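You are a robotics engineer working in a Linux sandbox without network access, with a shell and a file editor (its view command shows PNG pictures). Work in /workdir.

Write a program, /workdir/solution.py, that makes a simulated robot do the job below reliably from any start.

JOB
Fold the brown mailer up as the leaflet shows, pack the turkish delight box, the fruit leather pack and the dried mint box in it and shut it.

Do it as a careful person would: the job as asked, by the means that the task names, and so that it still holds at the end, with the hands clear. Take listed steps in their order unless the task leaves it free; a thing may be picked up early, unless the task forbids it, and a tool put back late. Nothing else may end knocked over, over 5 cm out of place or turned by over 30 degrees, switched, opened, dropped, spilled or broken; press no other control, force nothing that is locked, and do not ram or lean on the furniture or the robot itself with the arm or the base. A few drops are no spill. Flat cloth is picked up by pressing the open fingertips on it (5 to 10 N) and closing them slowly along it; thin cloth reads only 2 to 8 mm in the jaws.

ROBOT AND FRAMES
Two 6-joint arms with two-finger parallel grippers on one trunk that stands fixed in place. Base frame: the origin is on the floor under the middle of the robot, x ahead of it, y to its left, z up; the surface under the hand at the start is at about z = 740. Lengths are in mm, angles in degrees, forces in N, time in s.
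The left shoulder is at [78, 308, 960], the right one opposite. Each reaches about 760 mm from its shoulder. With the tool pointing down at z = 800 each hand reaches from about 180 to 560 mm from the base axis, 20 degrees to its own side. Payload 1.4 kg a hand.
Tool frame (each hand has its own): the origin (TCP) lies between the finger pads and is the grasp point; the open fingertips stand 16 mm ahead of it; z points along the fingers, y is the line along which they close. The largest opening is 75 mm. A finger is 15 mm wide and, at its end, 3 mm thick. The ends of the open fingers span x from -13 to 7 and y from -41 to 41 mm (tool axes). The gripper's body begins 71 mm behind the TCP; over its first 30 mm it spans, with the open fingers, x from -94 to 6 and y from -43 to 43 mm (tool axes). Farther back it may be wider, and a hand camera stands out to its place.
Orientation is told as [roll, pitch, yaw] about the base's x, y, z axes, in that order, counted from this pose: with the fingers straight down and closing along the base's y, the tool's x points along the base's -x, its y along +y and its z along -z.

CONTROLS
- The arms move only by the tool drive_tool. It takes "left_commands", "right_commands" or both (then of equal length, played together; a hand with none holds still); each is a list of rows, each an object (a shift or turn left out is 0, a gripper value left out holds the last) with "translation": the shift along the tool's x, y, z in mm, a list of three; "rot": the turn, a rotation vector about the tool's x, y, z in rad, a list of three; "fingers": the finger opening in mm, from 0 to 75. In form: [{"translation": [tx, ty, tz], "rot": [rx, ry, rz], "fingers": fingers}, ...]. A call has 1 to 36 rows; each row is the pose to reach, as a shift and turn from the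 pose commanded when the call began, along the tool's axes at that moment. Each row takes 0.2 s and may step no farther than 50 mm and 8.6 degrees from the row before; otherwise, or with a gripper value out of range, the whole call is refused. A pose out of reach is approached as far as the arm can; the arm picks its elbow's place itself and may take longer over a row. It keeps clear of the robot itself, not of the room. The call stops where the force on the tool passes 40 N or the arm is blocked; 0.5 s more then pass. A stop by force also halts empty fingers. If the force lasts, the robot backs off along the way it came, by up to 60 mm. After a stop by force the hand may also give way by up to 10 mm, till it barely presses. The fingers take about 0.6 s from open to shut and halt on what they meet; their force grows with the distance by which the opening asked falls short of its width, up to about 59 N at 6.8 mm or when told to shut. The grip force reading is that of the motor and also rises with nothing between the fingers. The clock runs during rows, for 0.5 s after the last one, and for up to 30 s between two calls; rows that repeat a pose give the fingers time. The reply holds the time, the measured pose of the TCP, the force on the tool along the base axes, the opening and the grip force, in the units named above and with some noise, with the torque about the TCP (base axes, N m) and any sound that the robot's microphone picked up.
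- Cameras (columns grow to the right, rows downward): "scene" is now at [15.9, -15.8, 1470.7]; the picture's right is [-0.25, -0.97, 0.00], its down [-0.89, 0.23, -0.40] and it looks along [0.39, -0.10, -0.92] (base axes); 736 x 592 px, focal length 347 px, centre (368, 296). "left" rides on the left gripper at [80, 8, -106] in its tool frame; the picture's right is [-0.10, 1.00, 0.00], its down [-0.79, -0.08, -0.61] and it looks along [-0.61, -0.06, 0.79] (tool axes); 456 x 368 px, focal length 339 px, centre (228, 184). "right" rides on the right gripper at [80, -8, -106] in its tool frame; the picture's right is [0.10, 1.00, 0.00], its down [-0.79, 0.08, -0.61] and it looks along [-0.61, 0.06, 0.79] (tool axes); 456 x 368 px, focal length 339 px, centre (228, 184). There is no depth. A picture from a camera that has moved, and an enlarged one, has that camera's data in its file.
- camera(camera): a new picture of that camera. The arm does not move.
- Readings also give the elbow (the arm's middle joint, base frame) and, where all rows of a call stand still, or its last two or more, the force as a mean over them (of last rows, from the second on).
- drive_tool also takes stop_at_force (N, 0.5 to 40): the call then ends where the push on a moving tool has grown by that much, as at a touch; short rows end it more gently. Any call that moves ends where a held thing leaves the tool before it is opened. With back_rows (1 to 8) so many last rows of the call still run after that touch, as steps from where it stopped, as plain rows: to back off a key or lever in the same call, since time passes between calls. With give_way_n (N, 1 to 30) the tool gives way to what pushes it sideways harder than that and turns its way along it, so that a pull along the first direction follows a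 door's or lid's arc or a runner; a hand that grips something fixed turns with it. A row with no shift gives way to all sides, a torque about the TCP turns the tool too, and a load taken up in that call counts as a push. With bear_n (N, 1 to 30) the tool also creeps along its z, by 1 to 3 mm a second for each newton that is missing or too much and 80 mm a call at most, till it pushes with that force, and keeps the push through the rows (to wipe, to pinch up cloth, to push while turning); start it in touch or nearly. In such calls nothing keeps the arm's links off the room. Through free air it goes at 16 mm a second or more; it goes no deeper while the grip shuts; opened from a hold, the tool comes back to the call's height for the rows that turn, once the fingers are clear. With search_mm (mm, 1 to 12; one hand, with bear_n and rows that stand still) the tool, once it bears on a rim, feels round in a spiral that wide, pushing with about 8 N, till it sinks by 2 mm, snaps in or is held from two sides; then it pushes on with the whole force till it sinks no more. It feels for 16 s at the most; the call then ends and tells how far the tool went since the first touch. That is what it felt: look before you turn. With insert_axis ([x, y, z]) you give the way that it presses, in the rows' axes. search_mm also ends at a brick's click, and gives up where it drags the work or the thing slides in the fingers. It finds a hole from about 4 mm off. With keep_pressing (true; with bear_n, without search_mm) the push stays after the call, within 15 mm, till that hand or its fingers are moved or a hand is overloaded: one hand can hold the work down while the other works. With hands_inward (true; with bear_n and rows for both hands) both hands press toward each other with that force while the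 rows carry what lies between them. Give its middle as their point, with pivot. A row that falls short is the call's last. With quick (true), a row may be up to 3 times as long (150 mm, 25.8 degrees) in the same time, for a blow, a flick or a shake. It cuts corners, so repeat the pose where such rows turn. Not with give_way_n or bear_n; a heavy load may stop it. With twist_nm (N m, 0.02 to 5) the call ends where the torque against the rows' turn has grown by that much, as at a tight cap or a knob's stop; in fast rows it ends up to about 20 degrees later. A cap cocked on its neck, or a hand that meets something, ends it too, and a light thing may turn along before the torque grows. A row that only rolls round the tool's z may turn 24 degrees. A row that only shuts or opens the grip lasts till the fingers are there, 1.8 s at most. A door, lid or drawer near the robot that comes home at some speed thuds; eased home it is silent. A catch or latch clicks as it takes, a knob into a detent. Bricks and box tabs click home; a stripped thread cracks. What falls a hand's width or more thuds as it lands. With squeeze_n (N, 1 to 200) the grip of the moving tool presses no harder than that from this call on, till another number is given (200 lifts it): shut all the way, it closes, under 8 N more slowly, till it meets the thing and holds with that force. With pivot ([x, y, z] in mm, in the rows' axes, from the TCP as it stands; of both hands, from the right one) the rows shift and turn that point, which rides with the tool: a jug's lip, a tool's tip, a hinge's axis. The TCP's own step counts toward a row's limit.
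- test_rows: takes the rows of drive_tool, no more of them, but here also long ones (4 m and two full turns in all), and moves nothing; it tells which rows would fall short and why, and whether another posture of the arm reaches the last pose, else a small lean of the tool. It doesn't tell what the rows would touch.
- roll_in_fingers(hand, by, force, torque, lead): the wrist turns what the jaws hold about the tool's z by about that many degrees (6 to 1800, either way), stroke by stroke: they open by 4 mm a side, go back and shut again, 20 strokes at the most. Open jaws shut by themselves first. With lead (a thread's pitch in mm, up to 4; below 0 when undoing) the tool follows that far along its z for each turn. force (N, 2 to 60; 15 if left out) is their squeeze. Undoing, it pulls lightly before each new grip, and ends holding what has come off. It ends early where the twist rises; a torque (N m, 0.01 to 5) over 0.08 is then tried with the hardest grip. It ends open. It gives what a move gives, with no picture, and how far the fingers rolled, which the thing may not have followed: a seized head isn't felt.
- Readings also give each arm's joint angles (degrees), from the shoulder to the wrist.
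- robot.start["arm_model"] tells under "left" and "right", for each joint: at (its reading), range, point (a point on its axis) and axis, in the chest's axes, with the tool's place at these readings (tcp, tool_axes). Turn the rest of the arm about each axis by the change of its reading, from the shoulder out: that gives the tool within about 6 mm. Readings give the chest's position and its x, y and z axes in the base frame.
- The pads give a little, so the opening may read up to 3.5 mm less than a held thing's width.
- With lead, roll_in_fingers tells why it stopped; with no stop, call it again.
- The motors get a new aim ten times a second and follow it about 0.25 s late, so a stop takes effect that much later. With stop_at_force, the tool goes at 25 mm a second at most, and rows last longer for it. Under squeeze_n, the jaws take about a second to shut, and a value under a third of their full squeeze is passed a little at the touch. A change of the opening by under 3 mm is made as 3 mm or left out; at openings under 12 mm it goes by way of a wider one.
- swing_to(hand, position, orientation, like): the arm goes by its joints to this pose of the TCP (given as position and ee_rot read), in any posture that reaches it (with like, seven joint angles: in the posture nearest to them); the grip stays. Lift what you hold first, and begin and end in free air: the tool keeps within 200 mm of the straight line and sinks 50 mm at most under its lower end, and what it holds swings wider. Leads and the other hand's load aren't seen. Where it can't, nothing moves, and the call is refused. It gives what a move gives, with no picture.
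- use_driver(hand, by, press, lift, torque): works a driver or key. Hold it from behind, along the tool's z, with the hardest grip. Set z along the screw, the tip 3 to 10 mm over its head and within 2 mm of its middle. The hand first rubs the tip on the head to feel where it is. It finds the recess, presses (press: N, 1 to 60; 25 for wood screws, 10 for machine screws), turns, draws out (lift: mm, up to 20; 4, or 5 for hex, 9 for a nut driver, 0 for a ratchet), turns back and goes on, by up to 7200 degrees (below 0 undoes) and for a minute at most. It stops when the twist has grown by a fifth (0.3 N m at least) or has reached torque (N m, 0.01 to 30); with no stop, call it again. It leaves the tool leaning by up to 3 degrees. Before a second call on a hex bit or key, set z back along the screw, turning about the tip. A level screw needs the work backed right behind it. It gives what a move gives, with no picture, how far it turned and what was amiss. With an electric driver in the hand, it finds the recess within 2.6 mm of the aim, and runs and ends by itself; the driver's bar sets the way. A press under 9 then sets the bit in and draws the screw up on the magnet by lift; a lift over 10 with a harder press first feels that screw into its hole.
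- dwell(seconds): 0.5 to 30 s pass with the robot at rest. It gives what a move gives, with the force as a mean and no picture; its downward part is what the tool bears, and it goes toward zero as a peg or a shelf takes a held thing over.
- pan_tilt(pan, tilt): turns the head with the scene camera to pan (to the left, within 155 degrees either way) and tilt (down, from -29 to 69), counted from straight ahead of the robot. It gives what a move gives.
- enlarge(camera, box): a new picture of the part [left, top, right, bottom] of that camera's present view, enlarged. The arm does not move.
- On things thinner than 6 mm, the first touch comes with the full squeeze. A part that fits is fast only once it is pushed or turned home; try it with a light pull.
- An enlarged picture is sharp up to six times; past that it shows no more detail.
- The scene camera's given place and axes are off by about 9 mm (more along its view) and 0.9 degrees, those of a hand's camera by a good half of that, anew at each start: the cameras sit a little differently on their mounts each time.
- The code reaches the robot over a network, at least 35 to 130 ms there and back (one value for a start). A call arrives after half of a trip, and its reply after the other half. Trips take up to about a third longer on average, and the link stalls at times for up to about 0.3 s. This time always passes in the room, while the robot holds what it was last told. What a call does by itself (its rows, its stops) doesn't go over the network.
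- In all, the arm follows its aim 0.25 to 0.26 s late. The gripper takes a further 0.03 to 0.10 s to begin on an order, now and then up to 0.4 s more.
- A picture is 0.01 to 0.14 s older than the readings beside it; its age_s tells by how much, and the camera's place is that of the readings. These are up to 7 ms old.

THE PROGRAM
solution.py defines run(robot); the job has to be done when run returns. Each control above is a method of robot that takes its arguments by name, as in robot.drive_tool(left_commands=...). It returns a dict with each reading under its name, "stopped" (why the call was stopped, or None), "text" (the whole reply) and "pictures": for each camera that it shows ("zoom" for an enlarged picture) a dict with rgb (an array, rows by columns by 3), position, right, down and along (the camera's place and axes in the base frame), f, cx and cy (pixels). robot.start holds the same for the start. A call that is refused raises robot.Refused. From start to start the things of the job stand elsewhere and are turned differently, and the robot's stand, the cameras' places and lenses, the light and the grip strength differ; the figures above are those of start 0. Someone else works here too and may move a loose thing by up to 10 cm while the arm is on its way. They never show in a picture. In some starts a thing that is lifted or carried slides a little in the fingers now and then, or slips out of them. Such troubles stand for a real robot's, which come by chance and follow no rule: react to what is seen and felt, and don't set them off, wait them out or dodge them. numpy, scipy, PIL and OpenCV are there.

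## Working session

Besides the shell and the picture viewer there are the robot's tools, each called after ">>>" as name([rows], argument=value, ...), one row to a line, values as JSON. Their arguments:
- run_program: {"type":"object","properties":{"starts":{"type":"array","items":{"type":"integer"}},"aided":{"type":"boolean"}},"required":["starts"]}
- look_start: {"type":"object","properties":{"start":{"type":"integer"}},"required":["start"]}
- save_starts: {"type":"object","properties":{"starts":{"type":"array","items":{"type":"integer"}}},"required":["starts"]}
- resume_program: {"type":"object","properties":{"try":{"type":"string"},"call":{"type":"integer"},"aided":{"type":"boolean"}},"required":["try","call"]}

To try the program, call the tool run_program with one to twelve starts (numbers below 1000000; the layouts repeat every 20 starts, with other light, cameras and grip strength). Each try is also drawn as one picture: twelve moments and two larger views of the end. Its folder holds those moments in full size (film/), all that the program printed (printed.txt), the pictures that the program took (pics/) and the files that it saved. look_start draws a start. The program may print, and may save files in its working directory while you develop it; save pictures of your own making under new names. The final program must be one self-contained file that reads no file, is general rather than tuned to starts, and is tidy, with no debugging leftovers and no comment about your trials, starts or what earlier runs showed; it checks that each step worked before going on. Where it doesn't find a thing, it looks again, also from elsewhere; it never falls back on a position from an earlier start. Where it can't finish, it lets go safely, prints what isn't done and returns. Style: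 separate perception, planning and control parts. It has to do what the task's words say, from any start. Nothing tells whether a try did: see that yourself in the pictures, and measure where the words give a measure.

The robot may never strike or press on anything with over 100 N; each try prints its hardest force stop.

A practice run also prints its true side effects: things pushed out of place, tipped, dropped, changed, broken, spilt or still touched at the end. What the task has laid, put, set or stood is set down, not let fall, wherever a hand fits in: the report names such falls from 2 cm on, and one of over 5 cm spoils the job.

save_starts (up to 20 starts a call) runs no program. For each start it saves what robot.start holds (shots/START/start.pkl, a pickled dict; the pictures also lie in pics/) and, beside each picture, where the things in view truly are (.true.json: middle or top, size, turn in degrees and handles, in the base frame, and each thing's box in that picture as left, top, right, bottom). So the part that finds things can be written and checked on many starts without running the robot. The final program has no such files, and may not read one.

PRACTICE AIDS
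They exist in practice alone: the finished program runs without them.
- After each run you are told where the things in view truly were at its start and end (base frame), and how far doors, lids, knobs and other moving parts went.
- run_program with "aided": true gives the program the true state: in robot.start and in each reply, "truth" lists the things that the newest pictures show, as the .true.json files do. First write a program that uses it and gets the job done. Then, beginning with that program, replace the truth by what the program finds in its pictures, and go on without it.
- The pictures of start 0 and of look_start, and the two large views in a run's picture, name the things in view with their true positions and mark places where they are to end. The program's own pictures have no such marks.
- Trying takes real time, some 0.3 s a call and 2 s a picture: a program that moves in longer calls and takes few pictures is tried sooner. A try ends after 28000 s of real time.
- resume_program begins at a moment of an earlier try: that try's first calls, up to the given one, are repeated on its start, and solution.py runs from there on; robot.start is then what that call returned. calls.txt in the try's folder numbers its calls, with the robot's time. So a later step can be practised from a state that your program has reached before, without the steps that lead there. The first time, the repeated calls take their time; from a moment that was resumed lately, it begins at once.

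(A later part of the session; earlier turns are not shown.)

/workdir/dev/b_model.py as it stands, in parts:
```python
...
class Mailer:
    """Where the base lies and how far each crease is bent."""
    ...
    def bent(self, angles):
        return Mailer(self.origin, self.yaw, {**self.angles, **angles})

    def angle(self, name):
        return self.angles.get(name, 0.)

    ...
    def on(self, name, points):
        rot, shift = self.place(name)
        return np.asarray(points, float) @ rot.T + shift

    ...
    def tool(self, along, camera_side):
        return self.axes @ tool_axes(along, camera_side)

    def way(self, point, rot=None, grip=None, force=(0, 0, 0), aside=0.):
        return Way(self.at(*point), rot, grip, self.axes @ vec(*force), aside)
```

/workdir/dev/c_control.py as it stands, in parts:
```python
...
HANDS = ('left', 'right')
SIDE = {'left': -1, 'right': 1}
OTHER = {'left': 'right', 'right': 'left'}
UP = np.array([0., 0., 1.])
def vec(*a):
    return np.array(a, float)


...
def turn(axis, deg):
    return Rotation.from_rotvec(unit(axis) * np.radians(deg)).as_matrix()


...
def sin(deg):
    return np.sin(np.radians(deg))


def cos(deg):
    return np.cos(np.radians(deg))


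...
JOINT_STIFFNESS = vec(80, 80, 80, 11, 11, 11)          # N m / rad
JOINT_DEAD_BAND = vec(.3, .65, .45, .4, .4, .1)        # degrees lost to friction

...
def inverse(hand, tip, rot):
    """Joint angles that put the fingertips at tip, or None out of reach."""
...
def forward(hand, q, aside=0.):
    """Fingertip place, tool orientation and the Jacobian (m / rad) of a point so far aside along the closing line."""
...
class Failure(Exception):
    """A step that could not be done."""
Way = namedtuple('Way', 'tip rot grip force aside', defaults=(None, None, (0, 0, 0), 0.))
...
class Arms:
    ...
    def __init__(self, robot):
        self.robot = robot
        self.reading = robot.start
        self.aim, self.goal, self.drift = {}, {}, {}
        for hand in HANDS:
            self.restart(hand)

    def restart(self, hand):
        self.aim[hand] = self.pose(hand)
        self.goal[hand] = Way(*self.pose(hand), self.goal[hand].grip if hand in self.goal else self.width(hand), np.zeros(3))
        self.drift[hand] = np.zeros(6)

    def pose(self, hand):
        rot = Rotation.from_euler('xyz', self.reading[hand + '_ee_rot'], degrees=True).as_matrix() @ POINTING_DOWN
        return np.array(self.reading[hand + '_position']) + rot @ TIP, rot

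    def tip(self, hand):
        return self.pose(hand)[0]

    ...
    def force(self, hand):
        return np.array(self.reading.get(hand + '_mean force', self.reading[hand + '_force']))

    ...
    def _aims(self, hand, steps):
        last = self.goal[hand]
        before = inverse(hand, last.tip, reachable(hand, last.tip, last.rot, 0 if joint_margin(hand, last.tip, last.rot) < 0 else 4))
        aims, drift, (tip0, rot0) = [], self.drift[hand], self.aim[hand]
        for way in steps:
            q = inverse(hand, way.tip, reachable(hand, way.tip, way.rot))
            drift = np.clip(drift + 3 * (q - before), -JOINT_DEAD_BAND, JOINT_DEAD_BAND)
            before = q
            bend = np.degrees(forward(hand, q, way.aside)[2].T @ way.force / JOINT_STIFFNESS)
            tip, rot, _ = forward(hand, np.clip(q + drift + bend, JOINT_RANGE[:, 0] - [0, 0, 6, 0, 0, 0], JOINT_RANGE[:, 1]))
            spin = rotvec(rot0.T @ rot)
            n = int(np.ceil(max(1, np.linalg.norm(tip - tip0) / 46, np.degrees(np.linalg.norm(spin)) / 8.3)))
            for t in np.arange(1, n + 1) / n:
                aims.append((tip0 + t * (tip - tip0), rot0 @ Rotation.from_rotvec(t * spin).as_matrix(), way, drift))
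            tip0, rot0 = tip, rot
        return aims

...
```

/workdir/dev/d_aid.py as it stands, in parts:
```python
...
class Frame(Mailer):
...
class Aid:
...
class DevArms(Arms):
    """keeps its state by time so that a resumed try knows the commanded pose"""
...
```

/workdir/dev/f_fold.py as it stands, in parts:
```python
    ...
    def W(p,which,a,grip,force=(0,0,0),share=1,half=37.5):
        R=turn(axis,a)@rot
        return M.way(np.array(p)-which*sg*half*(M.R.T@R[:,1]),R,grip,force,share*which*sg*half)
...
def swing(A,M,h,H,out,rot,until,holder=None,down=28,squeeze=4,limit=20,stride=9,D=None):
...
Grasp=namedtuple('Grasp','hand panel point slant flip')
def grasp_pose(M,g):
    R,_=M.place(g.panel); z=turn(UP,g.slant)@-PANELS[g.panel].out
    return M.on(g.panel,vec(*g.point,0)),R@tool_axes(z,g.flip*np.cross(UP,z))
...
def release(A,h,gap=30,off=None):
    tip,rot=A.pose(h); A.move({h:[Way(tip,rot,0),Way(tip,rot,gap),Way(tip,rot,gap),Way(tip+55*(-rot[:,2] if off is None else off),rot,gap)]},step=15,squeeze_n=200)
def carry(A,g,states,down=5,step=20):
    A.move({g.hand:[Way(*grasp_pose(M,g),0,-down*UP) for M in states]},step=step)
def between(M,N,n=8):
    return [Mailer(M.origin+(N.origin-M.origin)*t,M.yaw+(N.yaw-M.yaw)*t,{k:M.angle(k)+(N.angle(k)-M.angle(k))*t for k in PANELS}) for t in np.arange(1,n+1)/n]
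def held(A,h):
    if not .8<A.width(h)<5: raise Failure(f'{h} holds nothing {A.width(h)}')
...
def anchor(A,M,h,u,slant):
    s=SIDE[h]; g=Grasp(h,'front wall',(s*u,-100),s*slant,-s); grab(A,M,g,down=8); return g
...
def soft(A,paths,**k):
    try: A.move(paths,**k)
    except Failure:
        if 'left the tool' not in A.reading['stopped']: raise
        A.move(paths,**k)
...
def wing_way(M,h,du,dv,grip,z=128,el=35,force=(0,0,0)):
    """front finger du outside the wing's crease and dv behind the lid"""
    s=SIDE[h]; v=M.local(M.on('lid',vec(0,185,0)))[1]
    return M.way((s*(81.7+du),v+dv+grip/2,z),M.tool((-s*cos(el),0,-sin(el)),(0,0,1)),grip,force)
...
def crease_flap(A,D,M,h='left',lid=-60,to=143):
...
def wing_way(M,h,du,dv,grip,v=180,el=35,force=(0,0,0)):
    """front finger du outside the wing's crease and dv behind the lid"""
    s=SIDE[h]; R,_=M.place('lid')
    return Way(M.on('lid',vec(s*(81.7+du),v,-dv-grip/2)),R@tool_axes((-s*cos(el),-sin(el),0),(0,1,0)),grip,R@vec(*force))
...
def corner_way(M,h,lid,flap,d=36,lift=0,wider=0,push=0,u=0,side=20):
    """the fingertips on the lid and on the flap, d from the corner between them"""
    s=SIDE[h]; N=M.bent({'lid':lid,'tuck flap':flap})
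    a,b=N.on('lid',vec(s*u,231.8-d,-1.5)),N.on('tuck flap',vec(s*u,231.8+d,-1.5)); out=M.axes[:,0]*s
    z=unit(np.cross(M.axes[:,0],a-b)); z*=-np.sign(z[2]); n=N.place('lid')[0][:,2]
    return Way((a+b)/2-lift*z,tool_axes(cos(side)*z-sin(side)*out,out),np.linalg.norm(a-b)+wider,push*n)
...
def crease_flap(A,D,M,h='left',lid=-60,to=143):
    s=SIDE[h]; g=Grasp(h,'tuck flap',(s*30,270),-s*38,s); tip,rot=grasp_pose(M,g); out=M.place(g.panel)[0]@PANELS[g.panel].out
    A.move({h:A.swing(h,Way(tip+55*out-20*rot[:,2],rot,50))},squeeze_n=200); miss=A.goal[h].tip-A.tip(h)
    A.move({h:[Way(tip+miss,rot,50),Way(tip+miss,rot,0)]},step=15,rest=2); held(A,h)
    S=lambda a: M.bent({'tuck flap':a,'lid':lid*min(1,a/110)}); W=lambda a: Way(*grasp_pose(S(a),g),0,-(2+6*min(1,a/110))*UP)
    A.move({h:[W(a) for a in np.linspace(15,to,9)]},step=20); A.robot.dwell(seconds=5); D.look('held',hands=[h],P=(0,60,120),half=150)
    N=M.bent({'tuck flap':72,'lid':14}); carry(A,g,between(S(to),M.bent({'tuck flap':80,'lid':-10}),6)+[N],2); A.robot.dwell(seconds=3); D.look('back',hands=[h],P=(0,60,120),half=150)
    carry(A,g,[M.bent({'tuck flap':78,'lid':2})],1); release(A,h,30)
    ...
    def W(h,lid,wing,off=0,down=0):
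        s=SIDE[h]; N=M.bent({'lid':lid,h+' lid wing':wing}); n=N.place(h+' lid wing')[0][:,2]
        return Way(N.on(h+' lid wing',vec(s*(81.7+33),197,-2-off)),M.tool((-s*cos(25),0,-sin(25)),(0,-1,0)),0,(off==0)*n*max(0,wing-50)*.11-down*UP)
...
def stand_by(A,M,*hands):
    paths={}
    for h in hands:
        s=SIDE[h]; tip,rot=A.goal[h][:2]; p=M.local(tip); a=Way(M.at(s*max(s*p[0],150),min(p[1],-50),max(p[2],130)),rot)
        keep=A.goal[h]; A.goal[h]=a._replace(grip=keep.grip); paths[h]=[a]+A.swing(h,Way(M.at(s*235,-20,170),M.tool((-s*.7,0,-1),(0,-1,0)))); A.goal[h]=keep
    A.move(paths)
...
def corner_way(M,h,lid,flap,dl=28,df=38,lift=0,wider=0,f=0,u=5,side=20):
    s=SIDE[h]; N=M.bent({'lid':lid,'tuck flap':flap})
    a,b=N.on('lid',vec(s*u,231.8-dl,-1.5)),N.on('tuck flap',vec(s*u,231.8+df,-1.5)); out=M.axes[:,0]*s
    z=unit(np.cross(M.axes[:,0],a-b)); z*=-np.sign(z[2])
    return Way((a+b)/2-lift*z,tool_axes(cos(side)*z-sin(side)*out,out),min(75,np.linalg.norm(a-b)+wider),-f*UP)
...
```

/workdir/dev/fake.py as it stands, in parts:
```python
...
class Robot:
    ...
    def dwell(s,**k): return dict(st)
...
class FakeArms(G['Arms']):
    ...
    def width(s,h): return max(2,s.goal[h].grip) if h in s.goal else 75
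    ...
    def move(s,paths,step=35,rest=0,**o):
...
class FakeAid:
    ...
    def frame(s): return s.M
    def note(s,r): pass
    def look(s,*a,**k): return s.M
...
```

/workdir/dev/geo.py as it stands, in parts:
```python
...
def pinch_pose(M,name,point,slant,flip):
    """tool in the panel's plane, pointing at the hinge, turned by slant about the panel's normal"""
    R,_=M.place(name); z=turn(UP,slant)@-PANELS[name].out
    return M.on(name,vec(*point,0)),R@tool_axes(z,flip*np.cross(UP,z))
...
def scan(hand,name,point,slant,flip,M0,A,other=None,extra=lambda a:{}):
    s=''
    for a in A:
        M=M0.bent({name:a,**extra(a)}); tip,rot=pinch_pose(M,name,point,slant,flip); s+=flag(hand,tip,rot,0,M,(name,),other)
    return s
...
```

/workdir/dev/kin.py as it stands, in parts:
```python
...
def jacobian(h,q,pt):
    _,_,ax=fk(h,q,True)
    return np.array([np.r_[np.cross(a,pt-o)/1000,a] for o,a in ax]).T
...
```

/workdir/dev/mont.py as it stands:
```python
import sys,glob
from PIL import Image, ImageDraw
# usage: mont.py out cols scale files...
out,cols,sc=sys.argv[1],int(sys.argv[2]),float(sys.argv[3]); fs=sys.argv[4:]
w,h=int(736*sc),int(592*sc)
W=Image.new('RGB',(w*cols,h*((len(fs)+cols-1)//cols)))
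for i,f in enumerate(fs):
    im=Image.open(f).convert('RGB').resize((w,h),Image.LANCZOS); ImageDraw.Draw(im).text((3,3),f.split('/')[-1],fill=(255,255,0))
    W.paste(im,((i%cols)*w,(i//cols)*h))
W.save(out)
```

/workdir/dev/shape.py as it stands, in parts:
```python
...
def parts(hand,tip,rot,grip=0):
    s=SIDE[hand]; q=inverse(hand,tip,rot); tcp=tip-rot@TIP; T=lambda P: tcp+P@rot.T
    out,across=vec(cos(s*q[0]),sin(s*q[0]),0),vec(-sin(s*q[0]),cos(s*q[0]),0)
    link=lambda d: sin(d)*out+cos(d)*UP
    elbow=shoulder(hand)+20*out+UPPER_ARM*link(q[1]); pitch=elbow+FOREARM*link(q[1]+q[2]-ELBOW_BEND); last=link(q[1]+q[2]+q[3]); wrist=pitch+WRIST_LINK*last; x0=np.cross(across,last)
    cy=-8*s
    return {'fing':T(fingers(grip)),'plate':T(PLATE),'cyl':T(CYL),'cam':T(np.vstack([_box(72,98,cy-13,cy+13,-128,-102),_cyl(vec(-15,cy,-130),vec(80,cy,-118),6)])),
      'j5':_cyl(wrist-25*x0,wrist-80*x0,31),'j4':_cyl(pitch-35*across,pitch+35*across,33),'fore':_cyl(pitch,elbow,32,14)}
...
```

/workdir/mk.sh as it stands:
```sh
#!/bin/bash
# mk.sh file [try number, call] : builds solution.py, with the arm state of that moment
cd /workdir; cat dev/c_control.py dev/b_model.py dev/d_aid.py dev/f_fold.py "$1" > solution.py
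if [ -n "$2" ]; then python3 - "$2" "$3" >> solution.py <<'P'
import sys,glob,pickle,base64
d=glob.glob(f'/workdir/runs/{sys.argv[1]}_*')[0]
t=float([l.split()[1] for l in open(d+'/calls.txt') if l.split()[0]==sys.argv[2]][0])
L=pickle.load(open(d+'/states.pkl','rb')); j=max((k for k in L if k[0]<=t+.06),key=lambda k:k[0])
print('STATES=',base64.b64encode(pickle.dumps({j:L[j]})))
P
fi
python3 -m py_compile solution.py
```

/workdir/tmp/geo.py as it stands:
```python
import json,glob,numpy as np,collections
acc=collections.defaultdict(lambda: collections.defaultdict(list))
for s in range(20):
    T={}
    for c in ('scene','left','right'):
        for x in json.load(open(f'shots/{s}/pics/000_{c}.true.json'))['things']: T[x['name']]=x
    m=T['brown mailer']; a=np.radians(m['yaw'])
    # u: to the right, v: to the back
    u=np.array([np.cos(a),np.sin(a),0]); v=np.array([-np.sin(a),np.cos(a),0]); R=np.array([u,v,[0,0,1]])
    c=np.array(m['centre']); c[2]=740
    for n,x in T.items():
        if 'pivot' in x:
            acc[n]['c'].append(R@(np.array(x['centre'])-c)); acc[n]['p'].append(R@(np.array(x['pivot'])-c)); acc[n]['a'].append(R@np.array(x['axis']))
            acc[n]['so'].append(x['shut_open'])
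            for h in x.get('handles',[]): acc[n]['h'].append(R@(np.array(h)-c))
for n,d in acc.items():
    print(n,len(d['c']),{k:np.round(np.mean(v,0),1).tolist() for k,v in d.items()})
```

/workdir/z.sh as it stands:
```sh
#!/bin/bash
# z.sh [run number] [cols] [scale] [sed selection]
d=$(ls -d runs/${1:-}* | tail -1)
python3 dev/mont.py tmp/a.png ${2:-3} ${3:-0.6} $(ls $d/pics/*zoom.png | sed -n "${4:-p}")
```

View /workdir/tmp/a.png

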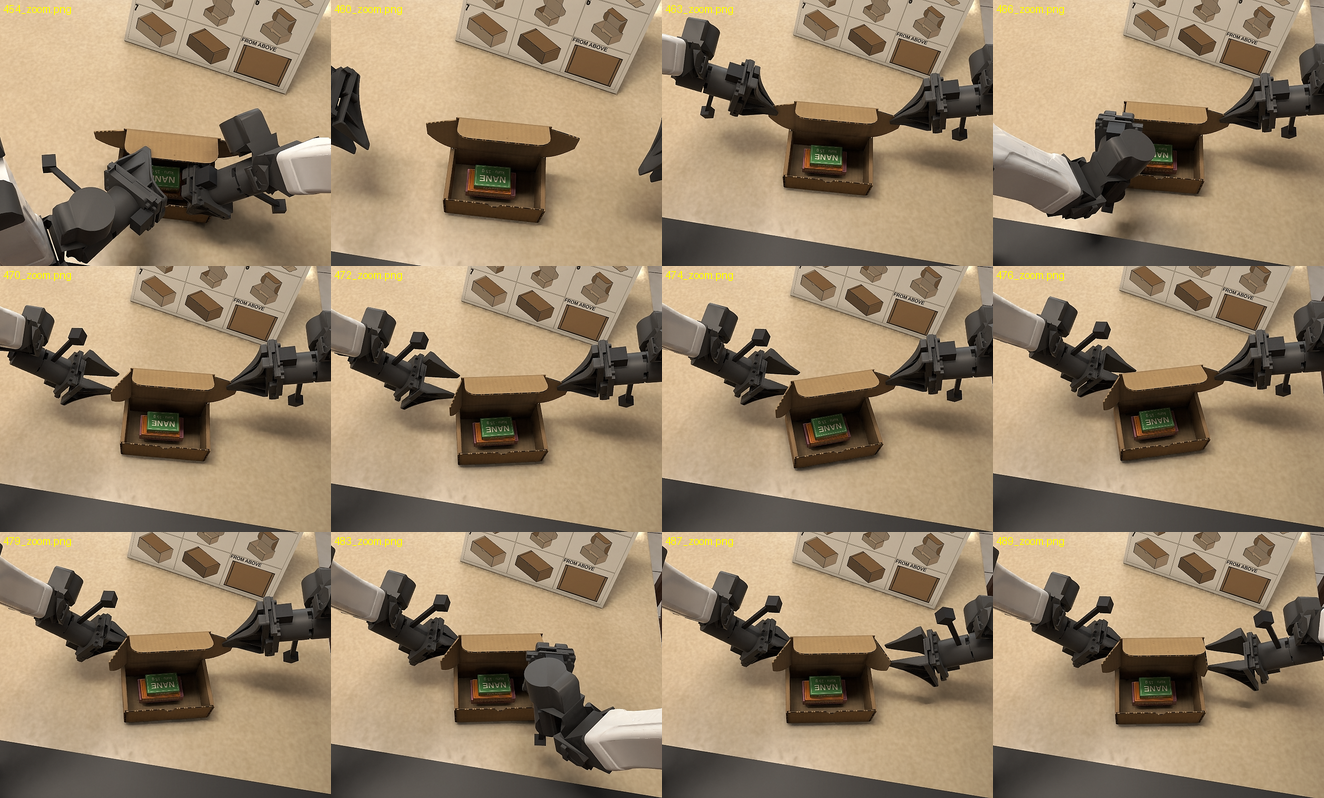

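```bash
cd /workdir
cat > tmp/t.py <<'E'
exec(open('/workdir/dev/geo.py').read())
B={'front wall':90,'back wall':90}
for h in HANDS: B.update({h+' front ear':90,h+' back ear':90,h+' outer wall':90,h+' wall top':88,h+' inner wall':92})
for x0 in (375,400):
  M0=Mailer((x0,0,740),-90,B)
  at,ar=pinch_pose(M0,'front wall',(48,-100),40,-1); other=parts('right',at,ar,0)
  A=list(range(0,141,20))+[146,152,158,164]
  print(x0,A)
  for pt in ((-122,188),):
    for lid in (-15,0,15):
      for flip in (-1,1):
        print(pt,'lid',lid,'flip',flip,*[f"{sl}:"+scan('left','left lid wing',pt,-sl,flip,M0.bent({'lid':lid}),A,other) for sl in (35,45,55,65,75)])
E
python3 tmp/t.py
```

```text
375 [0, 20, 40, 60, 80, 100, 120, 140, 146, 152, 158, 164]
(-122, 188) lid -15 flip -1 35:######a4RRRR 45:######a44RRR 55:#######44RRR 65:#####cc44RRR 75:4cccccc444RR
(-122, 188) lid -15 flip 1 35:#66666a44RRR 45:#66666a44RRR 55:#66666a44RRR 65:#66666a44RRR 75:#66666#44RRR
(-122, 188) lid 0 flip -1 35:######aa44RR 45:######acc44R 55:######accc44 65:#####cccccc6 75:cccccccccccc
(-122, 188) lid 0 flip 1 35:#66666aa44RR 45:#66666aa44RR 55:#66666aaa44R 65:#66666aacc44 75:#66666acccc4
(-122, 188) lid 15 flip -1 35:######a66666 45:######a66666 55:#######cc666 65:#####ccccc66 75:ccccccccccc6
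(-122, 188) lid 15 flip 1 35:#66666aa44RR 45:#66666aaa444 55:#66666aaacc4 65:#66666aacccc 75:#66666accccc
400 [0, 20, 40, 60, 80, 100, 120, 140, 146, 152, 158, 164]
(-122, 188) lid -15 flip -1 35:######a4RRRR 45:######a4RRRR 55:#######4RRRR 65:4####ccRRRRR 75:44cccc4RRRRR
(-122, 188) lid -15 flip 1 35:#66666a4RRRR 45:#66666a4RRRR 55:#66666a4RRRR 65:#66666a4RRRR 75:466666#4RRRR
(-122, 188) lid 0 flip -1 35:######aa44RR 45:######ac444R 55:######acc444 65:#####ccccc44 75:cccccccccccc
(-122, 188) lid 0 flip 1 35:#66666aa4RRR 45:#66666aa44RR 55:#66666aaa4RR 65:#66666aacc4R 75:#66666accc44
(-122, 188) lid 15 flip -1 35:######a66666 45:######ac6666 55:#######cc666 65:#####ccccc66 75:ccccccccccc6
(-122, 188) lid 15 flip 1 35:#66666aa44RR 45:#66666aaa44R 55:#66666aaacc4 65:#66666aacccc 75:#66666accccc
```

```bash
cd /workdir && cat >> dev/f_fold.py <<'E'
def fold_wing(A,D,M,h,to=120,down=12):
    s=SIDE[h]; o=OTHER[h]; n=h+' lid wing'; L=lambda t: D.look(t,hands=[h],P=(0,20,120),half=170); K=A.goal[o]._replace(force=-down*UP); inward=-s*M.axes[:,0]
    g=Grasp(h,n,(s*118,188),s*45,s); W=lambda a,back=0,grip=0,f=0,lid=M.angle('lid'): (lambda t,r: Way(t-back*r[:,2],r,grip,-f*UP))(*grasp_pose(M.bent({n:a,'lid':lid}),g))
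    A.move({h:A.swing(h,W(0,60,50))},squeeze_n=200); miss=A.goal[h].tip-A.tip(h)
    A.move({h:[W(0,0,k)._replace(tip=W(0).tip+miss) for k in (50,0)],o:[K]},step=15,rest=2); held(A,h)
    A.move({h:[W(a,f=2,lid=4) for a in np.linspace(15,to,8)]},step=20); A.robot.dwell(seconds=4); L('bent')
    A.move({h:[W(95,lid=3),W(70,lid=3),W(70,0,30,lid=3),W(70,0,30,lid=3),W(68,55,30,lid=3)]},step=20); M=M.bent({'lid':L('free').angle('lid')})
    A.move({h:[W(35,65,40,lid=3),wing_way(M,h,75,42,14,200),wing_way(M,h,40,42,14)]}); L('side')
    for *p,f in ((12,40,8,0),(-10,38,4,2.5),(-28,28,2,3)):
        A.move({h:[wing_way(M,h,*p,force=(-f,0,0))],o:[K._replace(force=K.force-f*inward)]},step=12); L(p)
    soft(A,{h:[wing_way(M,h,-28,3,-3)],o:[K]},step=8,rest=3); A.robot.dwell(seconds=3); L('flat'); print(A.width(h))
    A.move({h:[wing_way(M,h,*p) for p in ((-26,20,4),(-10,40,10),(30,40,20),(80,40,20,200))]},step=15)
def close_lid(A,D,M,h='left'):
    L=lambda t: D.look(t,hands=[h],P=(0,20,100),half=170); W=lambda *a,**k: corner_way(M,h,*a,**k); t=M.angle('lid'); b=M.angle('tuck flap'); s=SIDE[h]
    A.move({h:A.swing(h,W(t,b,lift=70,wider=16),W(t,b,lift=35,wider=16))}); L('over')
    A.move({h:[W(t,b,wider=12)]},step=12); L('on')
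    for p,w,f in (((15,b+5),8,2),((28,b+15),3,3),((38,96),0,4),((46,113),0,4)): A.move({h:[W(*p,wider=w,f=f)]},step=10); L(p)
    for a in (56,61,66): A.move({h:[W(a,113,f=4)]},step=8); L(a)
    def P(a,back,grip,f,up=0):
        R=turn(M.axes[:,0],back)@M.tool((-s*sin(25),0,-cos(25)),(s,0,0)); y=R[:,1]*np.sign(R[:,1]@M.axes[:,1])
        return Way(M.bent({'lid':a}).on('lid',vec(s*5,231.8-30,-1.5))-grip/2*y+up*UP,R,grip,-f*UP)
    soft(A,{h:[P(67,28,48,4),P(70,5,58,4)]},step=8); L('flap off')
    for a,f in ((80,5),(90,6),(90,12)): soft(A,{h:[P(a,0,60,f)]},step=6,rest=2); L((a,f))
    A.robot.dwell(seconds=4); soft(A,{h:[P(90,0,60,3),P(90,0,60,0,10),P(90,0,60,0,25),P(90,0,60,0,80)]},step=6); L('end')
E
cat > dev/x.py <<'E'
def run(robot):
    A=DevArms(robot); D=Aid(robot,A); D.note(robot.camera(camera='scene')); M=D.frame().bent({'back wall':90,'lid':0,'front wall':90})
    D.show=lambda n: 'lid' in n or 'tuck' in n
    K={'back wall':90,'front wall':90}; look=lambda t: D.look(t,hands=[],P=(0,60,120),half=150).bent(K)
    an=Grasp('right','front wall',(48,-100),40,-1); G=Frame(395,0,-90,M.angles)
    carry(A,an,between(M,G,3),1); M=look('moved'); carry(A,an,[M],8)
    fold_wing(A,D,M,'left'); release(A,'right'); stand_by(A,M,*HANDS); M=look('left')
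    anchor(A,M,'left',48,40); M=look('anchor')
    fold_wing(A,D,M,'right'); M=look('right')
    crease_flap(A,D,M,'right'); release(A,'left'); stand_by(A,M,*HANDS); M=look('flap')
    close_lid(A,D,M); stand_by(A,M,'left'); robot.dwell(seconds=10); D.look('final')
E
./mk.sh dev/x.py 064 377 && python3 dev/fake.py 385 0 -90 "{'front wall':89,'back wall':90,'lid':2,'tuck flap':0}"|grep -v close; python3 dev/fake.py 385 0 -90 "{'front wall':89,'back wall':90,'lid':2,'tuck flap':65}"|grep close
cat > tmp/t.py <<'E'
exec(open('/workdir/dev/geo.py').read())
B={'front wall':90,'back wall':90}
for h in HANDS: B.update({h+' front ear':90,h+' back ear':90,h+' outer wall':90,h+' wall top':88,h+' inner wall':92,h+' lid wing':102})
M0=Mailer((385,0,740),-90,B)
at,ar=pinch_pose(M0,'front wall',(48,-100),40,-1); other=parts('right',at,ar,0)
A=list(range(0,117,15))+[116]
for u in (30,15,0):
  for flip in (-1,1):
    print(u,flip,*[f"{sl}:"+scan('left','tuck flap',(-u,270),sl,flip,M0,A,other,lambda a:{'lid':-35*min(1,a/110)}) for sl in (20,30,38,45)])
E
python3 tmp/t.py
```

```text
move 34 stand_by:786 right leans 2
dry run done
move 35 close_lid:845 left leans 9
move 36 close_lid:846 left leans 2
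30 -1 20:######aaa 30:#######aa 38:######### 45:########c
30 1 20:6666###cc 30:66#####cc 38:#######cc 45:#######cc
15 -1 20:######aaa 30:#######aa 38:######### 45:#########
15 1 20:66666##cc 30:666####cc 38:666####cc 45:66#####cc
0 -1 20:####aaaaa 30:######aaa 38:#######aa 45:#########
0 1 20:66666##ac 30:6666###cc 38:6666##ccc 45:666###ccc
```

>>> resume_program(try="064_start7", call=377, aided=true)

```text
start 7: the program crashed; ended at 753 s after 52 calls; force stops 0; side effects: parcel front is still touched; parcel flap is still touched; picture: runs/075_start7/film.png
truly, at the start (base frame, mm): brown mailer middle [322.0, -32.0, 741.0], turned -76.0 degrees; turkish delight box middle [512.0, 265.0, 751.0], turned 23.0 degrees; brown mailer inside top [326.0, -31.0, 743.0], turned -76.0 degrees; fruit leather pack middle [563.0, 176.0, 749.0], turned 8.0 degrees; dried mint box middle [366.0, 329.0, 749.0], turned 113.0 degrees; brown mailer right outer wall middle [352.0, -155.0, 741.0], turned to -0.0 degrees (shut 90.0, open 0.0); brown mailer front wall middle [236.0, -53.0, 741.0], turned to 0.0 degrees (shut 90.0, open 0.0); brown mailer back wall middle [409.0, -11.0, 741.0], turned to -0.0 degrees (shut 90.0, open 0.0); brown mailer right front ear middle [265.0, -165.0, 741.0], turned to -0.0 degrees (shut 90.0, open 0.0); brown mailer right back ear middle [435.0, -123.0, 741.0], turned to 0.0 degrees (shut 90.0, open 0.0); brown mailer right wall top middle [361.0, -189.0, 741.0], turned to 0.0 degrees (shut 90.0, open 0.0); brown mailer right inner wall middle [369.0, -224.0, 741.0], turned to 0.0 degrees (shut 90.0, open 0.0); brown mailer left outer wall middle [293.0, 90.0, 741.0], turned to -0.0 degrees (shut 90.0, open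 0.0); brown mailer left inner wall middle [276.0, 159.0, 741.0], turned to 0.0 degrees (shut 90.0, open 0.0); brown mailer left front ear middle [210.0, 59.0, 741.0], turned to -0.0 degrees (shut 90.0, open 0.0); brown mailer left back ear middle [380.0, 100.0, 741.0], turned to 0.0 degrees (shut 90.0, open 0.0)
truly, at the end (base frame, mm): brown mailer middle [387.0, 2.0, 742.0], turned -88.0 degrees; turkish delight box middle [398.0, 7.0, 754.0], turned -88.0 degrees; brown mailer inside top [391.0, 3.0, 744.0], turned -88.0 degrees; fruit leather pack middle [391.0, 10.0, 774.0], turned -88.0 degrees; dried mint box middle [395.0, 6.0, 792.0], turned 93.0 degrees; brown mailer tuck flap middle [462.0, 6.0, 911.0], turned to 105.8 degrees (shut 90.0, open 0.0); brown mailer right lid wing middle [451.0, -73.0, 867.0], turned to 99.8 degrees (shut 90.0, open 0.0); brown mailer left wall top middle [383.0, 93.0, 807.0], turned to 88.4 degrees (shut 90.0, open 0.0); brown mailer left inner wall middle [383.0, 89.0, 775.0], turned to 91.0 degrees (shut 90.0, open 0.0); brown mailer left outer wall middle [383.0, 96.0, 774.0], turned to 89.6 degrees (shut 90.0, open 0.0); brown mailer front wall middle [330.0, 0.0, 775.0], turned to 89.6 degrees (shut 90.0, open 0.0); brown mailer lid middle [470.0, 6.0, 857.0], turned to -18.4 degrees (shut 90.0, open 0.0); brown mailer left lid wing middle [445.0, 83.0, 866.0], turned to 99.6 degrees (shut 90.0, open 0.0); brown mailer right wall top middle [391.0, -87.0, 808.0], turned to 83.8 degrees (shut 90.0, open 0.0); brown mailer back wall middle [446.0, 5.0, 774.0], turned to 85.7 degrees (shut 90.0, open 0.0); brown mailer right back ear middle [424.0, -86.0, 775.0], turned to 89.5 degrees (shut 90.0, open 0.0)
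truly, parts that move: brown mailer right outer wall turns from 90 (shut) to 0 (open) degrees: -0 at the start, -0 to 89.6 on the way, 89.6 at the end; brown mailer front wall turns from 90 (shut) to 0 (open) degrees: 0 at the start, 0 to 91.2 on the way, 89.6 at the end; brown mailer back wall turns from 90 (shut) to 0 (open) degrees: -0 at the start, -0 to 91 on the way, 85.7 at the end; brown mailer right front ear turns from 90 (shut) to 0 (open) degrees: -0 at the start, -0 to 89.5 on the way, 89.5 at the end; brown mailer right back ear turns from 90 (shut) to 0 (open) degrees: 0 at the start, 0 to 89.5 on the way, 89.5 at the end; brown mailer right wall top turns from 90 (shut) to 0 (open) degrees: 0 at the start, 0 to 84 on the way, 83.8 at the end; brown mailer right inner wall turns from 90 (shut) to 0 (open) degrees: 0 at the start, 0 to 95.5 on the way, 95.5 at the end; brown mailer left outer wall turns from 90 (shut) to 0 (open) degrees: -0 at the start, -0 to 89.6 on the way, 89.6 at the end
9.0 0 | l:[-49.8  37.3 121.4] e[ 3.9 -2.6 -0.7] w30.5 F[1.7 1.3 0.4]
[flat] llw=172 lid=3 tuck=1 | [383.0, 2.0, 741.0] -88.0 0 | l:[-51.6  51.7 122.3] e[ 1.1 -0.2 -0.4] w6.5 F[0.5 1.7 0.1]
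6.5
[left] llw=100 rlw=1 tuck=1 | [383.0, 2.0, 741.0] -88.0 0 |
[anchor] llw=100 lid=4 rlw=1 | [382.0, 2.0, 741.0] -88.0 0 |
[bent] llw=100 lid=3 rlw=119 tuck=1 | [382.0, 2.0, 741.0] -88.0 0 | r:[ 60.1  19.5 129. ] e[-3.5 -1.  -1.7] w2.2 F[-0.1  1.8 -4. ]
[free] llw=100 lid=4 rlw=68 tuck=1 | [382.0, 2.0, 741.0] -88.0 0 | r:[108.9 -21.  164.7] e[-1.  -2.4 -3.4] w30.0 F[0.2 0.8 0.4]
[side] llw=100 rlw=68 | [382.0, 2.0, 741.0] -88.0 0 | r:[121.4  34.6 114.4] e[-0.3 -4.1 -7.5] w55.1 F[-1.3  3.4 -0.1]
[[12, 40, 8]] llw=100 lid=4 rlw=76 | [382.0, 2.0, 741.0] -88.0 0 | r:[ 93.9  34.3 117.1] e[ 0.2 -2.4 -4.7] w48.1 F[-1.4  2.8  0.3]
[[-10, 38, 4]] llw=100 lid=5 rlw=109 | [382.0, 2.0, 741.0] -88.0 0 | r:[ 68.3  31.4 118.6] e[-3.4 -4.3 -3.1] w42.4 F[-2.2  2.8  0.6]
[[-28, 28, 2]] llw=100 lid=6 rlw=139 tuck=1 | [383.0, 3.0, 741.0] -87.0 0 | r:[ 52.8  35.5 117.4] e[-2.5 -2.1 -4.6] w29.7 F[-2.8  2.1  0.3]
[flat] llw=100 lid=3 rlw=172 tuck=1 | [381.0, 2.0, 741.0] -88.0 0 | r:[ 54.6  49.7 118.3] e[ 0.9 -0.9 -4.4] w5.7 F[-2.8  3.9 -0.3]
5.7
[right] llw=100 lid=4 rlw=100 | [381.0, 2.0, 741.0] -88.0 0 |
!!! stopped in row 15 (right hand): the arm was blocked; the commanded pose is now the measured one ["right joints allow a turn about the tool's z of: [200.0, -30.0]", 'stops so far: 1', 'stopped in row 15 (right hand): the arm was blocked; the commanded pose is now the measured one']
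Traceback (most recent call last):
  File "solution.py", line 864, in run
    crease_flap(A,D,M,'right'); release(A,'left'); stand_by(A,M,*HANDS); M=look('flap')
    ~~~~~~~~~~~^^^^^^^^^^^^^^^
  File "solution.py", line 804, in crease_flap
    A.move({h:[W(a) for a in np.linspace(15,to,8)]},step=20); A.robot.dwell(seconds=5); D.look('held',hands=[h],P=(0,60,120),half=150)
    ~~~~~~^^^^^^^^^^^^^^^^^^^^^^^^^^^^^^^^^^^^^^^^^^^^^^^^^^
  File "solution.py", line 223, in move
    self.after(ends)
    ~~~~~~~~~~^^^^^^
  File "solution.py", line 352, in after
    super().after(ends)
    ~~~~~~~~~~~~~^^^^^^
  File "solution.py", line 232, in after
    raise Failure('stopped')
<run_path>.Failure: stopped
```

```bash
cd /workdir && ./z.sh 075 4 0.45 '2,3p;5p;7p;19p'; tail -8 runs/075*/calls.txt | cut -c1-150; ls runs/075*/film; python3 - <<'E'
import sys; sys.path.insert(0,'/workdir')
import pickle,numpy as np,glob
np.set_printoptions(precision=1,suppress=True)
L=pickle.load(open(glob.glob('/workdir/runs/075*/states.pkl')[0],'rb'))
for k in sorted(L)[-4:]: print(k,L[k][1]['right'][0])
E
python3 dev/mont.py tmp/a.png 2 0.8 $(ls runs/075*/film/* | tail -4)
```

```text
422 733.1 s drive_tool
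423 736.7 s dwell
424 736.8 s enlarge
425 739.4 s drive_tool
426 739.5 s enlarge
427 745.8 s drive_tool
428 749.0 s drive_tool
429 753.1 s drive_tool
00_646s.png
01_646s.png
02_646s.png
03_646s.png
04_646s.png
05_683s.png
06_683s.png
07_721s.png
08_721s.png
09_721s.png
10_753s.png
11_753s.png
(739.4, (324.1, 61.2, 796.4), (429.2, -172.3, 890.1)) [ 428.8 -158.2  884.1]
(745.8, (324.1, 61.2, 796.4), (422.4, -48.1, 1037.9)) [ 423.1  -38.9 1025.2]
(749.0, (324.0, 61.2, 796.4), (427.4, -36.9, 955.6)) [428.7 -26.9 954.6]
(753.1, (328.5, 58.5, 799.1), (453.0, -36.6, 915.2)) [464.  -25.1 902.8]
```

View /workdir/tmp/a.png

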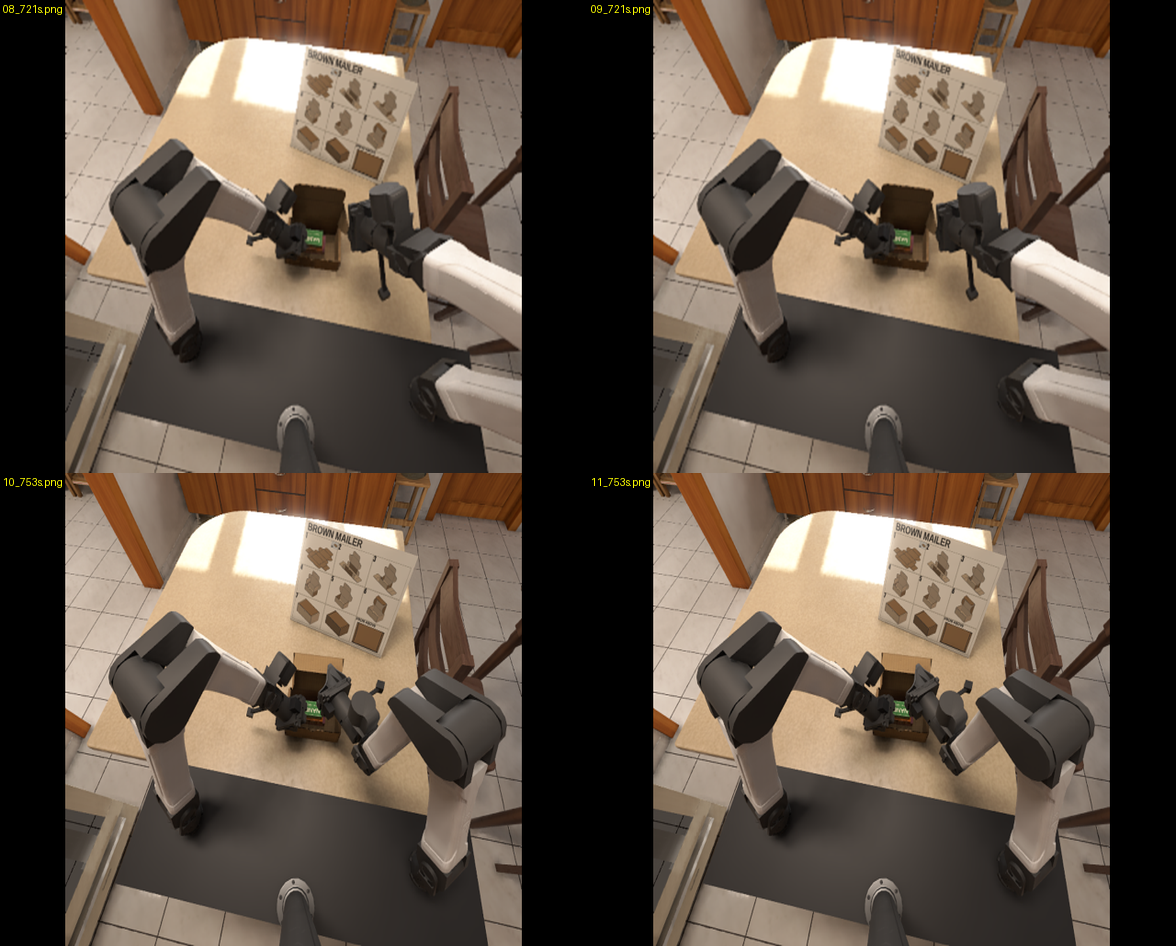

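```bash
cd /workdir
python3 - <<'E'
import re
s=open('dev/c_control.py').read()
s=s.replace("""            for hand in HANDS:
                self.restart(hand)
            raise Failure('stopped')""","""            for hand in ends:
                print(hand, 'q', self.reading[hand + '_joint angles'], 'aim', inverse(hand, *self.aim[hand]), 'F', self.reading[hand + '_force'], 'T', self.reading[hand + '_wrist_torque'], 'lag', self.aim[hand][0] - self.tip(hand))
            for hand in HANDS:
                self.restart(hand)
            raise Failure('stopped')""")
open('dev/c_control.py','w').write(s)
E
cat > dev/x.py <<'E'
def run(robot):
    A=DevArms(robot); D=Aid(robot,A); D.note(robot.camera(camera='scene')); M=D.frame().bent({'back wall':90,'lid':0,'front wall':90})
    D.show=lambda n: 'lid' in n or 'tuck' in n or 'back w' in n
    h='right'; s=1; g=Grasp(h,'tuck flap',(s*30,270),-s*38,s); lid=-35
    S=lambda a: M.bent({'tuck flap':a,'lid':lid*min(1,a/110)}); W=lambda a: Way(*grasp_pose(S(a),g),0,-(2+6*min(1,a/110))*UP)
    for a in (15,30,45,60,75,90,100,108,116):
        A.move({h:[W(a)]},step=20); D.look(a,hands=[h],P=(0,60,120),half=150); print(inverse(h,*A.pose(h)),inverse(h,*A.aim[h])-inverse(h,*A.pose(h)),A.force(h))
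E
./mk.sh dev/x.py 075 428
```

```text
(no output)
```

>>> resume_program(try="075_start7", call=428, aided=true)

```text
start 7: the program crashed; ended at 758 s after 16 calls; force stops 0; side effects: parcel front is still touched; parcel flap is still touched; picture: runs/076_start7/film.png
truly, at the start (base frame, mm): brown mailer middle [322.0, -32.0, 741.0], turned -76.0 degrees; turkish delight box middle [512.0, 265.0, 751.0], turned 23.0 degrees; brown mailer inside top [326.0, -31.0, 743.0], turned -76.0 degrees; fruit leather pack middle [563.0, 176.0, 749.0], turned 8.0 degrees; dried mint box middle [366.0, 329.0, 749.0], turned 113.0 degrees; brown mailer right outer wall middle [352.0, -155.0, 741.0], turned to -0.0 degrees (shut 90.0, open 0.0); brown mailer front wall middle [236.0, -53.0, 741.0], turned to 0.0 degrees (shut 90.0, open 0.0); brown mailer back wall middle [409.0, -11.0, 741.0], turned to -0.0 degrees (shut 90.0, open 0.0); brown mailer right front ear middle [265.0, -165.0, 741.0], turned to -0.0 degrees (shut 90.0, open 0.0); brown mailer right back ear middle [435.0, -123.0, 741.0], turned to 0.0 degrees (shut 90.0, open 0.0); brown mailer right wall top middle [361.0, -189.0, 741.0], turned to 0.0 degrees (shut 90.0, open 0.0); brown mailer right inner wall middle [369.0, -224.0, 741.0], turned to 0.0 degrees (shut 90.0, open 0.0); brown mailer left outer wall middle [293.0, 90.0, 741.0], turned to -0.0 degrees (shut 90.0, open 0.0); brown mailer left inner wall middle [276.0, 159.0, 741.0], turned to 0.0 degrees (shut 90.0, open 0.0); brown mailer left front ear middle [210.0, 59.0, 741.0], turned to -0.0 degrees (shut 90.0, open 0.0); brown mailer left back ear middle [380.0, 100.0, 741.0], turned to 0.0 degrees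 (shut 90.0, open 0.0)
truly, at the end (base frame, mm): brown mailer middle [386.0, 2.0, 742.0], turned -88.0 degrees; turkish delight box middle [397.0, 7.0, 755.0], turned -88.0 degrees; brown mailer inside top [390.0, 2.0, 744.0], turned -88.0 degrees; fruit leather pack middle [391.0, 10.0, 775.0], turned -88.0 degrees; dried mint box middle [394.0, 6.0, 793.0], turned 93.0 degrees; brown mailer left front ear middle [351.0, 91.0, 773.0], turned to 89.5 degrees (shut 90.0, open 0.0); brown mailer tuck flap middle [464.0, 6.0, 914.0], turned to 99.0 degrees (shut 90.0, open 0.0); brown mailer right lid wing middle [452.0, -73.0, 867.0], turned to 99.8 degrees (shut 90.0, open 0.0); brown mailer left wall top middle [383.0, 92.0, 807.0], turned to 88.4 degrees (shut 90.0, open 0.0); brown mailer left inner wall middle [383.0, 88.0, 775.0], turned to 91.0 degrees (shut 90.0, open 0.0); brown mailer left outer wall middle [383.0, 96.0, 774.0], turned to 89.6 degrees (shut 90.0, open 0.0); brown mailer front wall middle [330.0, 0.0, 775.0], turned to 89.6 degrees (shut 90.0, open 0.0); brown mailer lid middle [470.0, 6.0, 857.0], turned to -19.3 degrees (shut 90.0, open 0.0); brown mailer left lid wing middle [445.0, 83.0, 866.0], turned to 99.6 degrees (shut 90.0, open 0.0); brown mailer back wall middle [445.0, 4.0, 775.0], turned to 85.7 degrees (shut 90.0, open 0.0); brown mailer right wall top middle [390.0, -88.0, 808.0], turned to 83.8 degrees (shut 90.0, open 0.0)
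truly, parts that move: brown mailer right outer wall turns from 90 (shut) to 0 (open) degrees: -0 at the start, -0 to 89.6 on the way, 89.6 at the end; brown mailer front wall turns from 90 (shut) to 0 (open) degrees: 0 at the start, 0 to 91.2 on the way, 89.6 at the end; brown mailer back wall turns from 90 (shut) to 0 (open) degrees: -0 at the start, -0 to 91 on the way, 85.7 at the end; brown mailer right front ear turns from 90 (shut) to 0 (open) degrees: -0 at the start, -0 to 89.5 on the way, 89.5 at the end; brown mailer right back ear turns from 90 (shut) to 0 (open) degrees: 0 at the start, 0 to 89.5 on the way, 89.5 at the end; brown mailer right wall top turns from 90 (shut) to 0 (open) degrees: 0 at the start, 0 to 84 on the way, 83.8 at the end; brown mailer right inner wall turns from 90 (shut) to 0 (open) degrees: 0 at the start, 0 to 95.5 on the way, 95.5 at the end; brown mailer left outer wall turns from 90 (shut) to 0 (open) degrees: -0 at the start, -0 to 89.6 on the way, 89.6 at the end
100 tuck=12 | [381.0, 2.0, 741.0] -88.0 0 | r:[ 33.2  47.3 202.6] e[  3.2 -14.1  -8.5] w2.2 F[-2.1  3.9 -5.9]
[ 30.9  15.6  98.1  34.2  65.1 -59.3] [ 0.2 -0.1  2.2 -2.   1.9 -0.9] [-2.4 -0.2  4. ]
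[45] B=87 llw=100 lid=1 rlw=100 tuck=29 | [381.0, 2.0, 741.0] -88.0 0 | r:[ 32.9  55.3 200.6] e[ 2.9 -9.  -5.6] w2.2 F[-3.3  5.2 -8. ]
[ 32.7  10.4 109.5  19.   70.6 -61.2] [ 0.3  0.5  3.  -0.5  1.2 -0.7] [-1.9  1.7  7.8]
[60] B=86 llw=100 lid=-7 rlw=100 tuck=49 | [381.0, 2.0, 741.0] -88.0 0 | r:[ 32.2  64.6 196.2] e[ 2.2 -2.9 -3.4] w2.2 F[-2.   3.  -6.8]
[ 34.5   7.5 121.1   0.7  76.2 -64.7] [0.3 1.  2.5 3.1 0.4 0.1] [-0.5  1.7  6.8]
[75] B=86 llw=100 lid=-13 rlw=100 tuck=67 | [381.0, 2.0, 741.0] -88.0 0 | r:[ 31.2  71.7 188.5] e[ 1.2  0.3 -2.8] w2.2 F[-0.2 -0.3 -5.3]
[ 36.2   8.2 130.8 -18.1  81.  -68.9] [ 0.3  2.3  2.7  5.6 -0.3  0.8] [-0.7 -0.9  8.4]
[90] B=86 llw=100 lid=-18 rlw=100 tuck=84 | [381.0, 2.0, 741.0] -88.0 0 | r:[ 31.6  77.8 180.3] e[ 1.6  2.  -1.4] w2.2 F[ 0.2 -1.7 -6.6]
[ 37.5  13.  138.8 -39.5  85.  -73.9] [ 0.3  2.4  2.5  8.6 -0.7  1.5] [-1.4 -1.   8.1]
[100] B=86 llw=100 lid=-21 rlw=100 tuck=94 | [381.0, 2.0, 741.0] -88.0 0 | r:[ 30.9  79.8 174.9] e[0.9 0.6 0.5] w2.2 F[-1.7  1.9 -9. ]
[ 38.3  18.6 142.4 -54.3  87.1 -77.6] [ 0.   2.8  2.4  9.9 -1.   1.7] [-0.1  0.2  8.1]
!!! stopped in row 1 (right hand): the arm was blocked; the commanded pose is now the measured one ["right joints allow a turn about the tool's z of: [200.0, -30.0]", 'stops so far: 1', 'stopped in row 1 (right hand): the arm was blocked; the commanded pose is now the measured one']
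right q [38.3, 24.3, 0.0, 143.8, -67.0, 88.2, -81.3] aim [ 38.6  27.6 146.4 -55.5  87.3 -78.8] F [-1.6, -2.2, 1.5] T [-0.02, 0.06, 0.29] lag [-33.4 -20.1 -91. ]
Traceback (most recent call last):
  File "solution.py", line 863, in run
    A.move({h:[W(a)]},step=20); D.look(a,hands=[h],P=(0,60,120),half=150); print(inverse(h,*A.pose(h)),inverse(h,*A.aim[h])-inverse(h,*A.pose(h)),A.force(h))
    ~~~~~~^^^^^^^^^^^^^^^^^^^^
  File "solution.py", line 223, in move
    self.after(ends)
    ~~~~~~~~~~^^^^^^
  File "solution.py", line 354, in after
    super().after(ends)
    ~~~~~~~~~~~~~^^^^^^
  File "solution.py", line 234, in after
    raise Failure('stopped')
<run_path>.Failure: stopped
```

```bash
cd /workdir
python3 - <<'E'
s=open('dev/c_control.py').read()
s=s.replace("""            bend = np.degrees(forward(hand, q, way.aside)[2].T @ way.force / JOINT_STIFFNESS)
""","""            jacobian = forward(hand, q, way.aside)[2]
            bend = jacobian.T @ way.force / JOINT_STIFFNESS
            bend = np.degrees(bend) * min(1, LONGEST_LEAD / (1000 * np.linalg.norm(jacobian @ bend) + 1e-6))
""").replace("JOINT_DEAD_BAND = ","LONGEST_LEAD = 80                                      # mm that the command may run ahead of the tool\nJOINT_DEAD_BAND = ",1)
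open('dev/c_control.py','w').write(s)
E
cat > dev/x.py <<'E'
def run(robot):
    A=DevArms(robot); D=Aid(robot,A); D.note(robot.camera(camera='scene')); K={'back wall':90,'front wall':90}; M=D.frame().bent({**K,'lid':0})
    D.show=lambda n: 'lid' in n or 'tuck' in n; look=lambda t: D.look(t,hands=[],P=(0,60,120),half=150).bent(K)
    h='right'; s=1; g=Grasp(h,'tuck flap',(s*30,270),-s*38,s); lid=-30; to=118
    S=lambda a: M.bent({'tuck flap':a,'lid':lid*min(1,a/110)}); W=lambda a: Way(*grasp_pose(S(a),g),0,-(1+3*min(1,a/110))*UP)
    A.move({h:[W(a) for a in np.linspace(15,to,8)]},step=20); A.robot.dwell(seconds=5); D.look('held',hands=[h],P=(0,60,120),half=150)
    N=M.bent({'tuck flap':64,'lid':14}); carry(A,g,between(S(to),M.bent({'tuck flap':70,'lid':-5}),5)+[N],2); A.robot.dwell(seconds=3); D.look('back',hands=[h],P=(0,60,120),half=150)
    carry(A,g,[M.bent({'tuck flap':64,'lid':2})],1); release(A,h,30)
    release(A,'left'); stand_by(A,M,*HANDS); M=look('flap')
    close_lid(A,D,M); stand_by(A,M,'left'); robot.dwell(seconds=10); D.look('final')
E
./mk.sh dev/x.py 075 428
```

```text
(no output)
```

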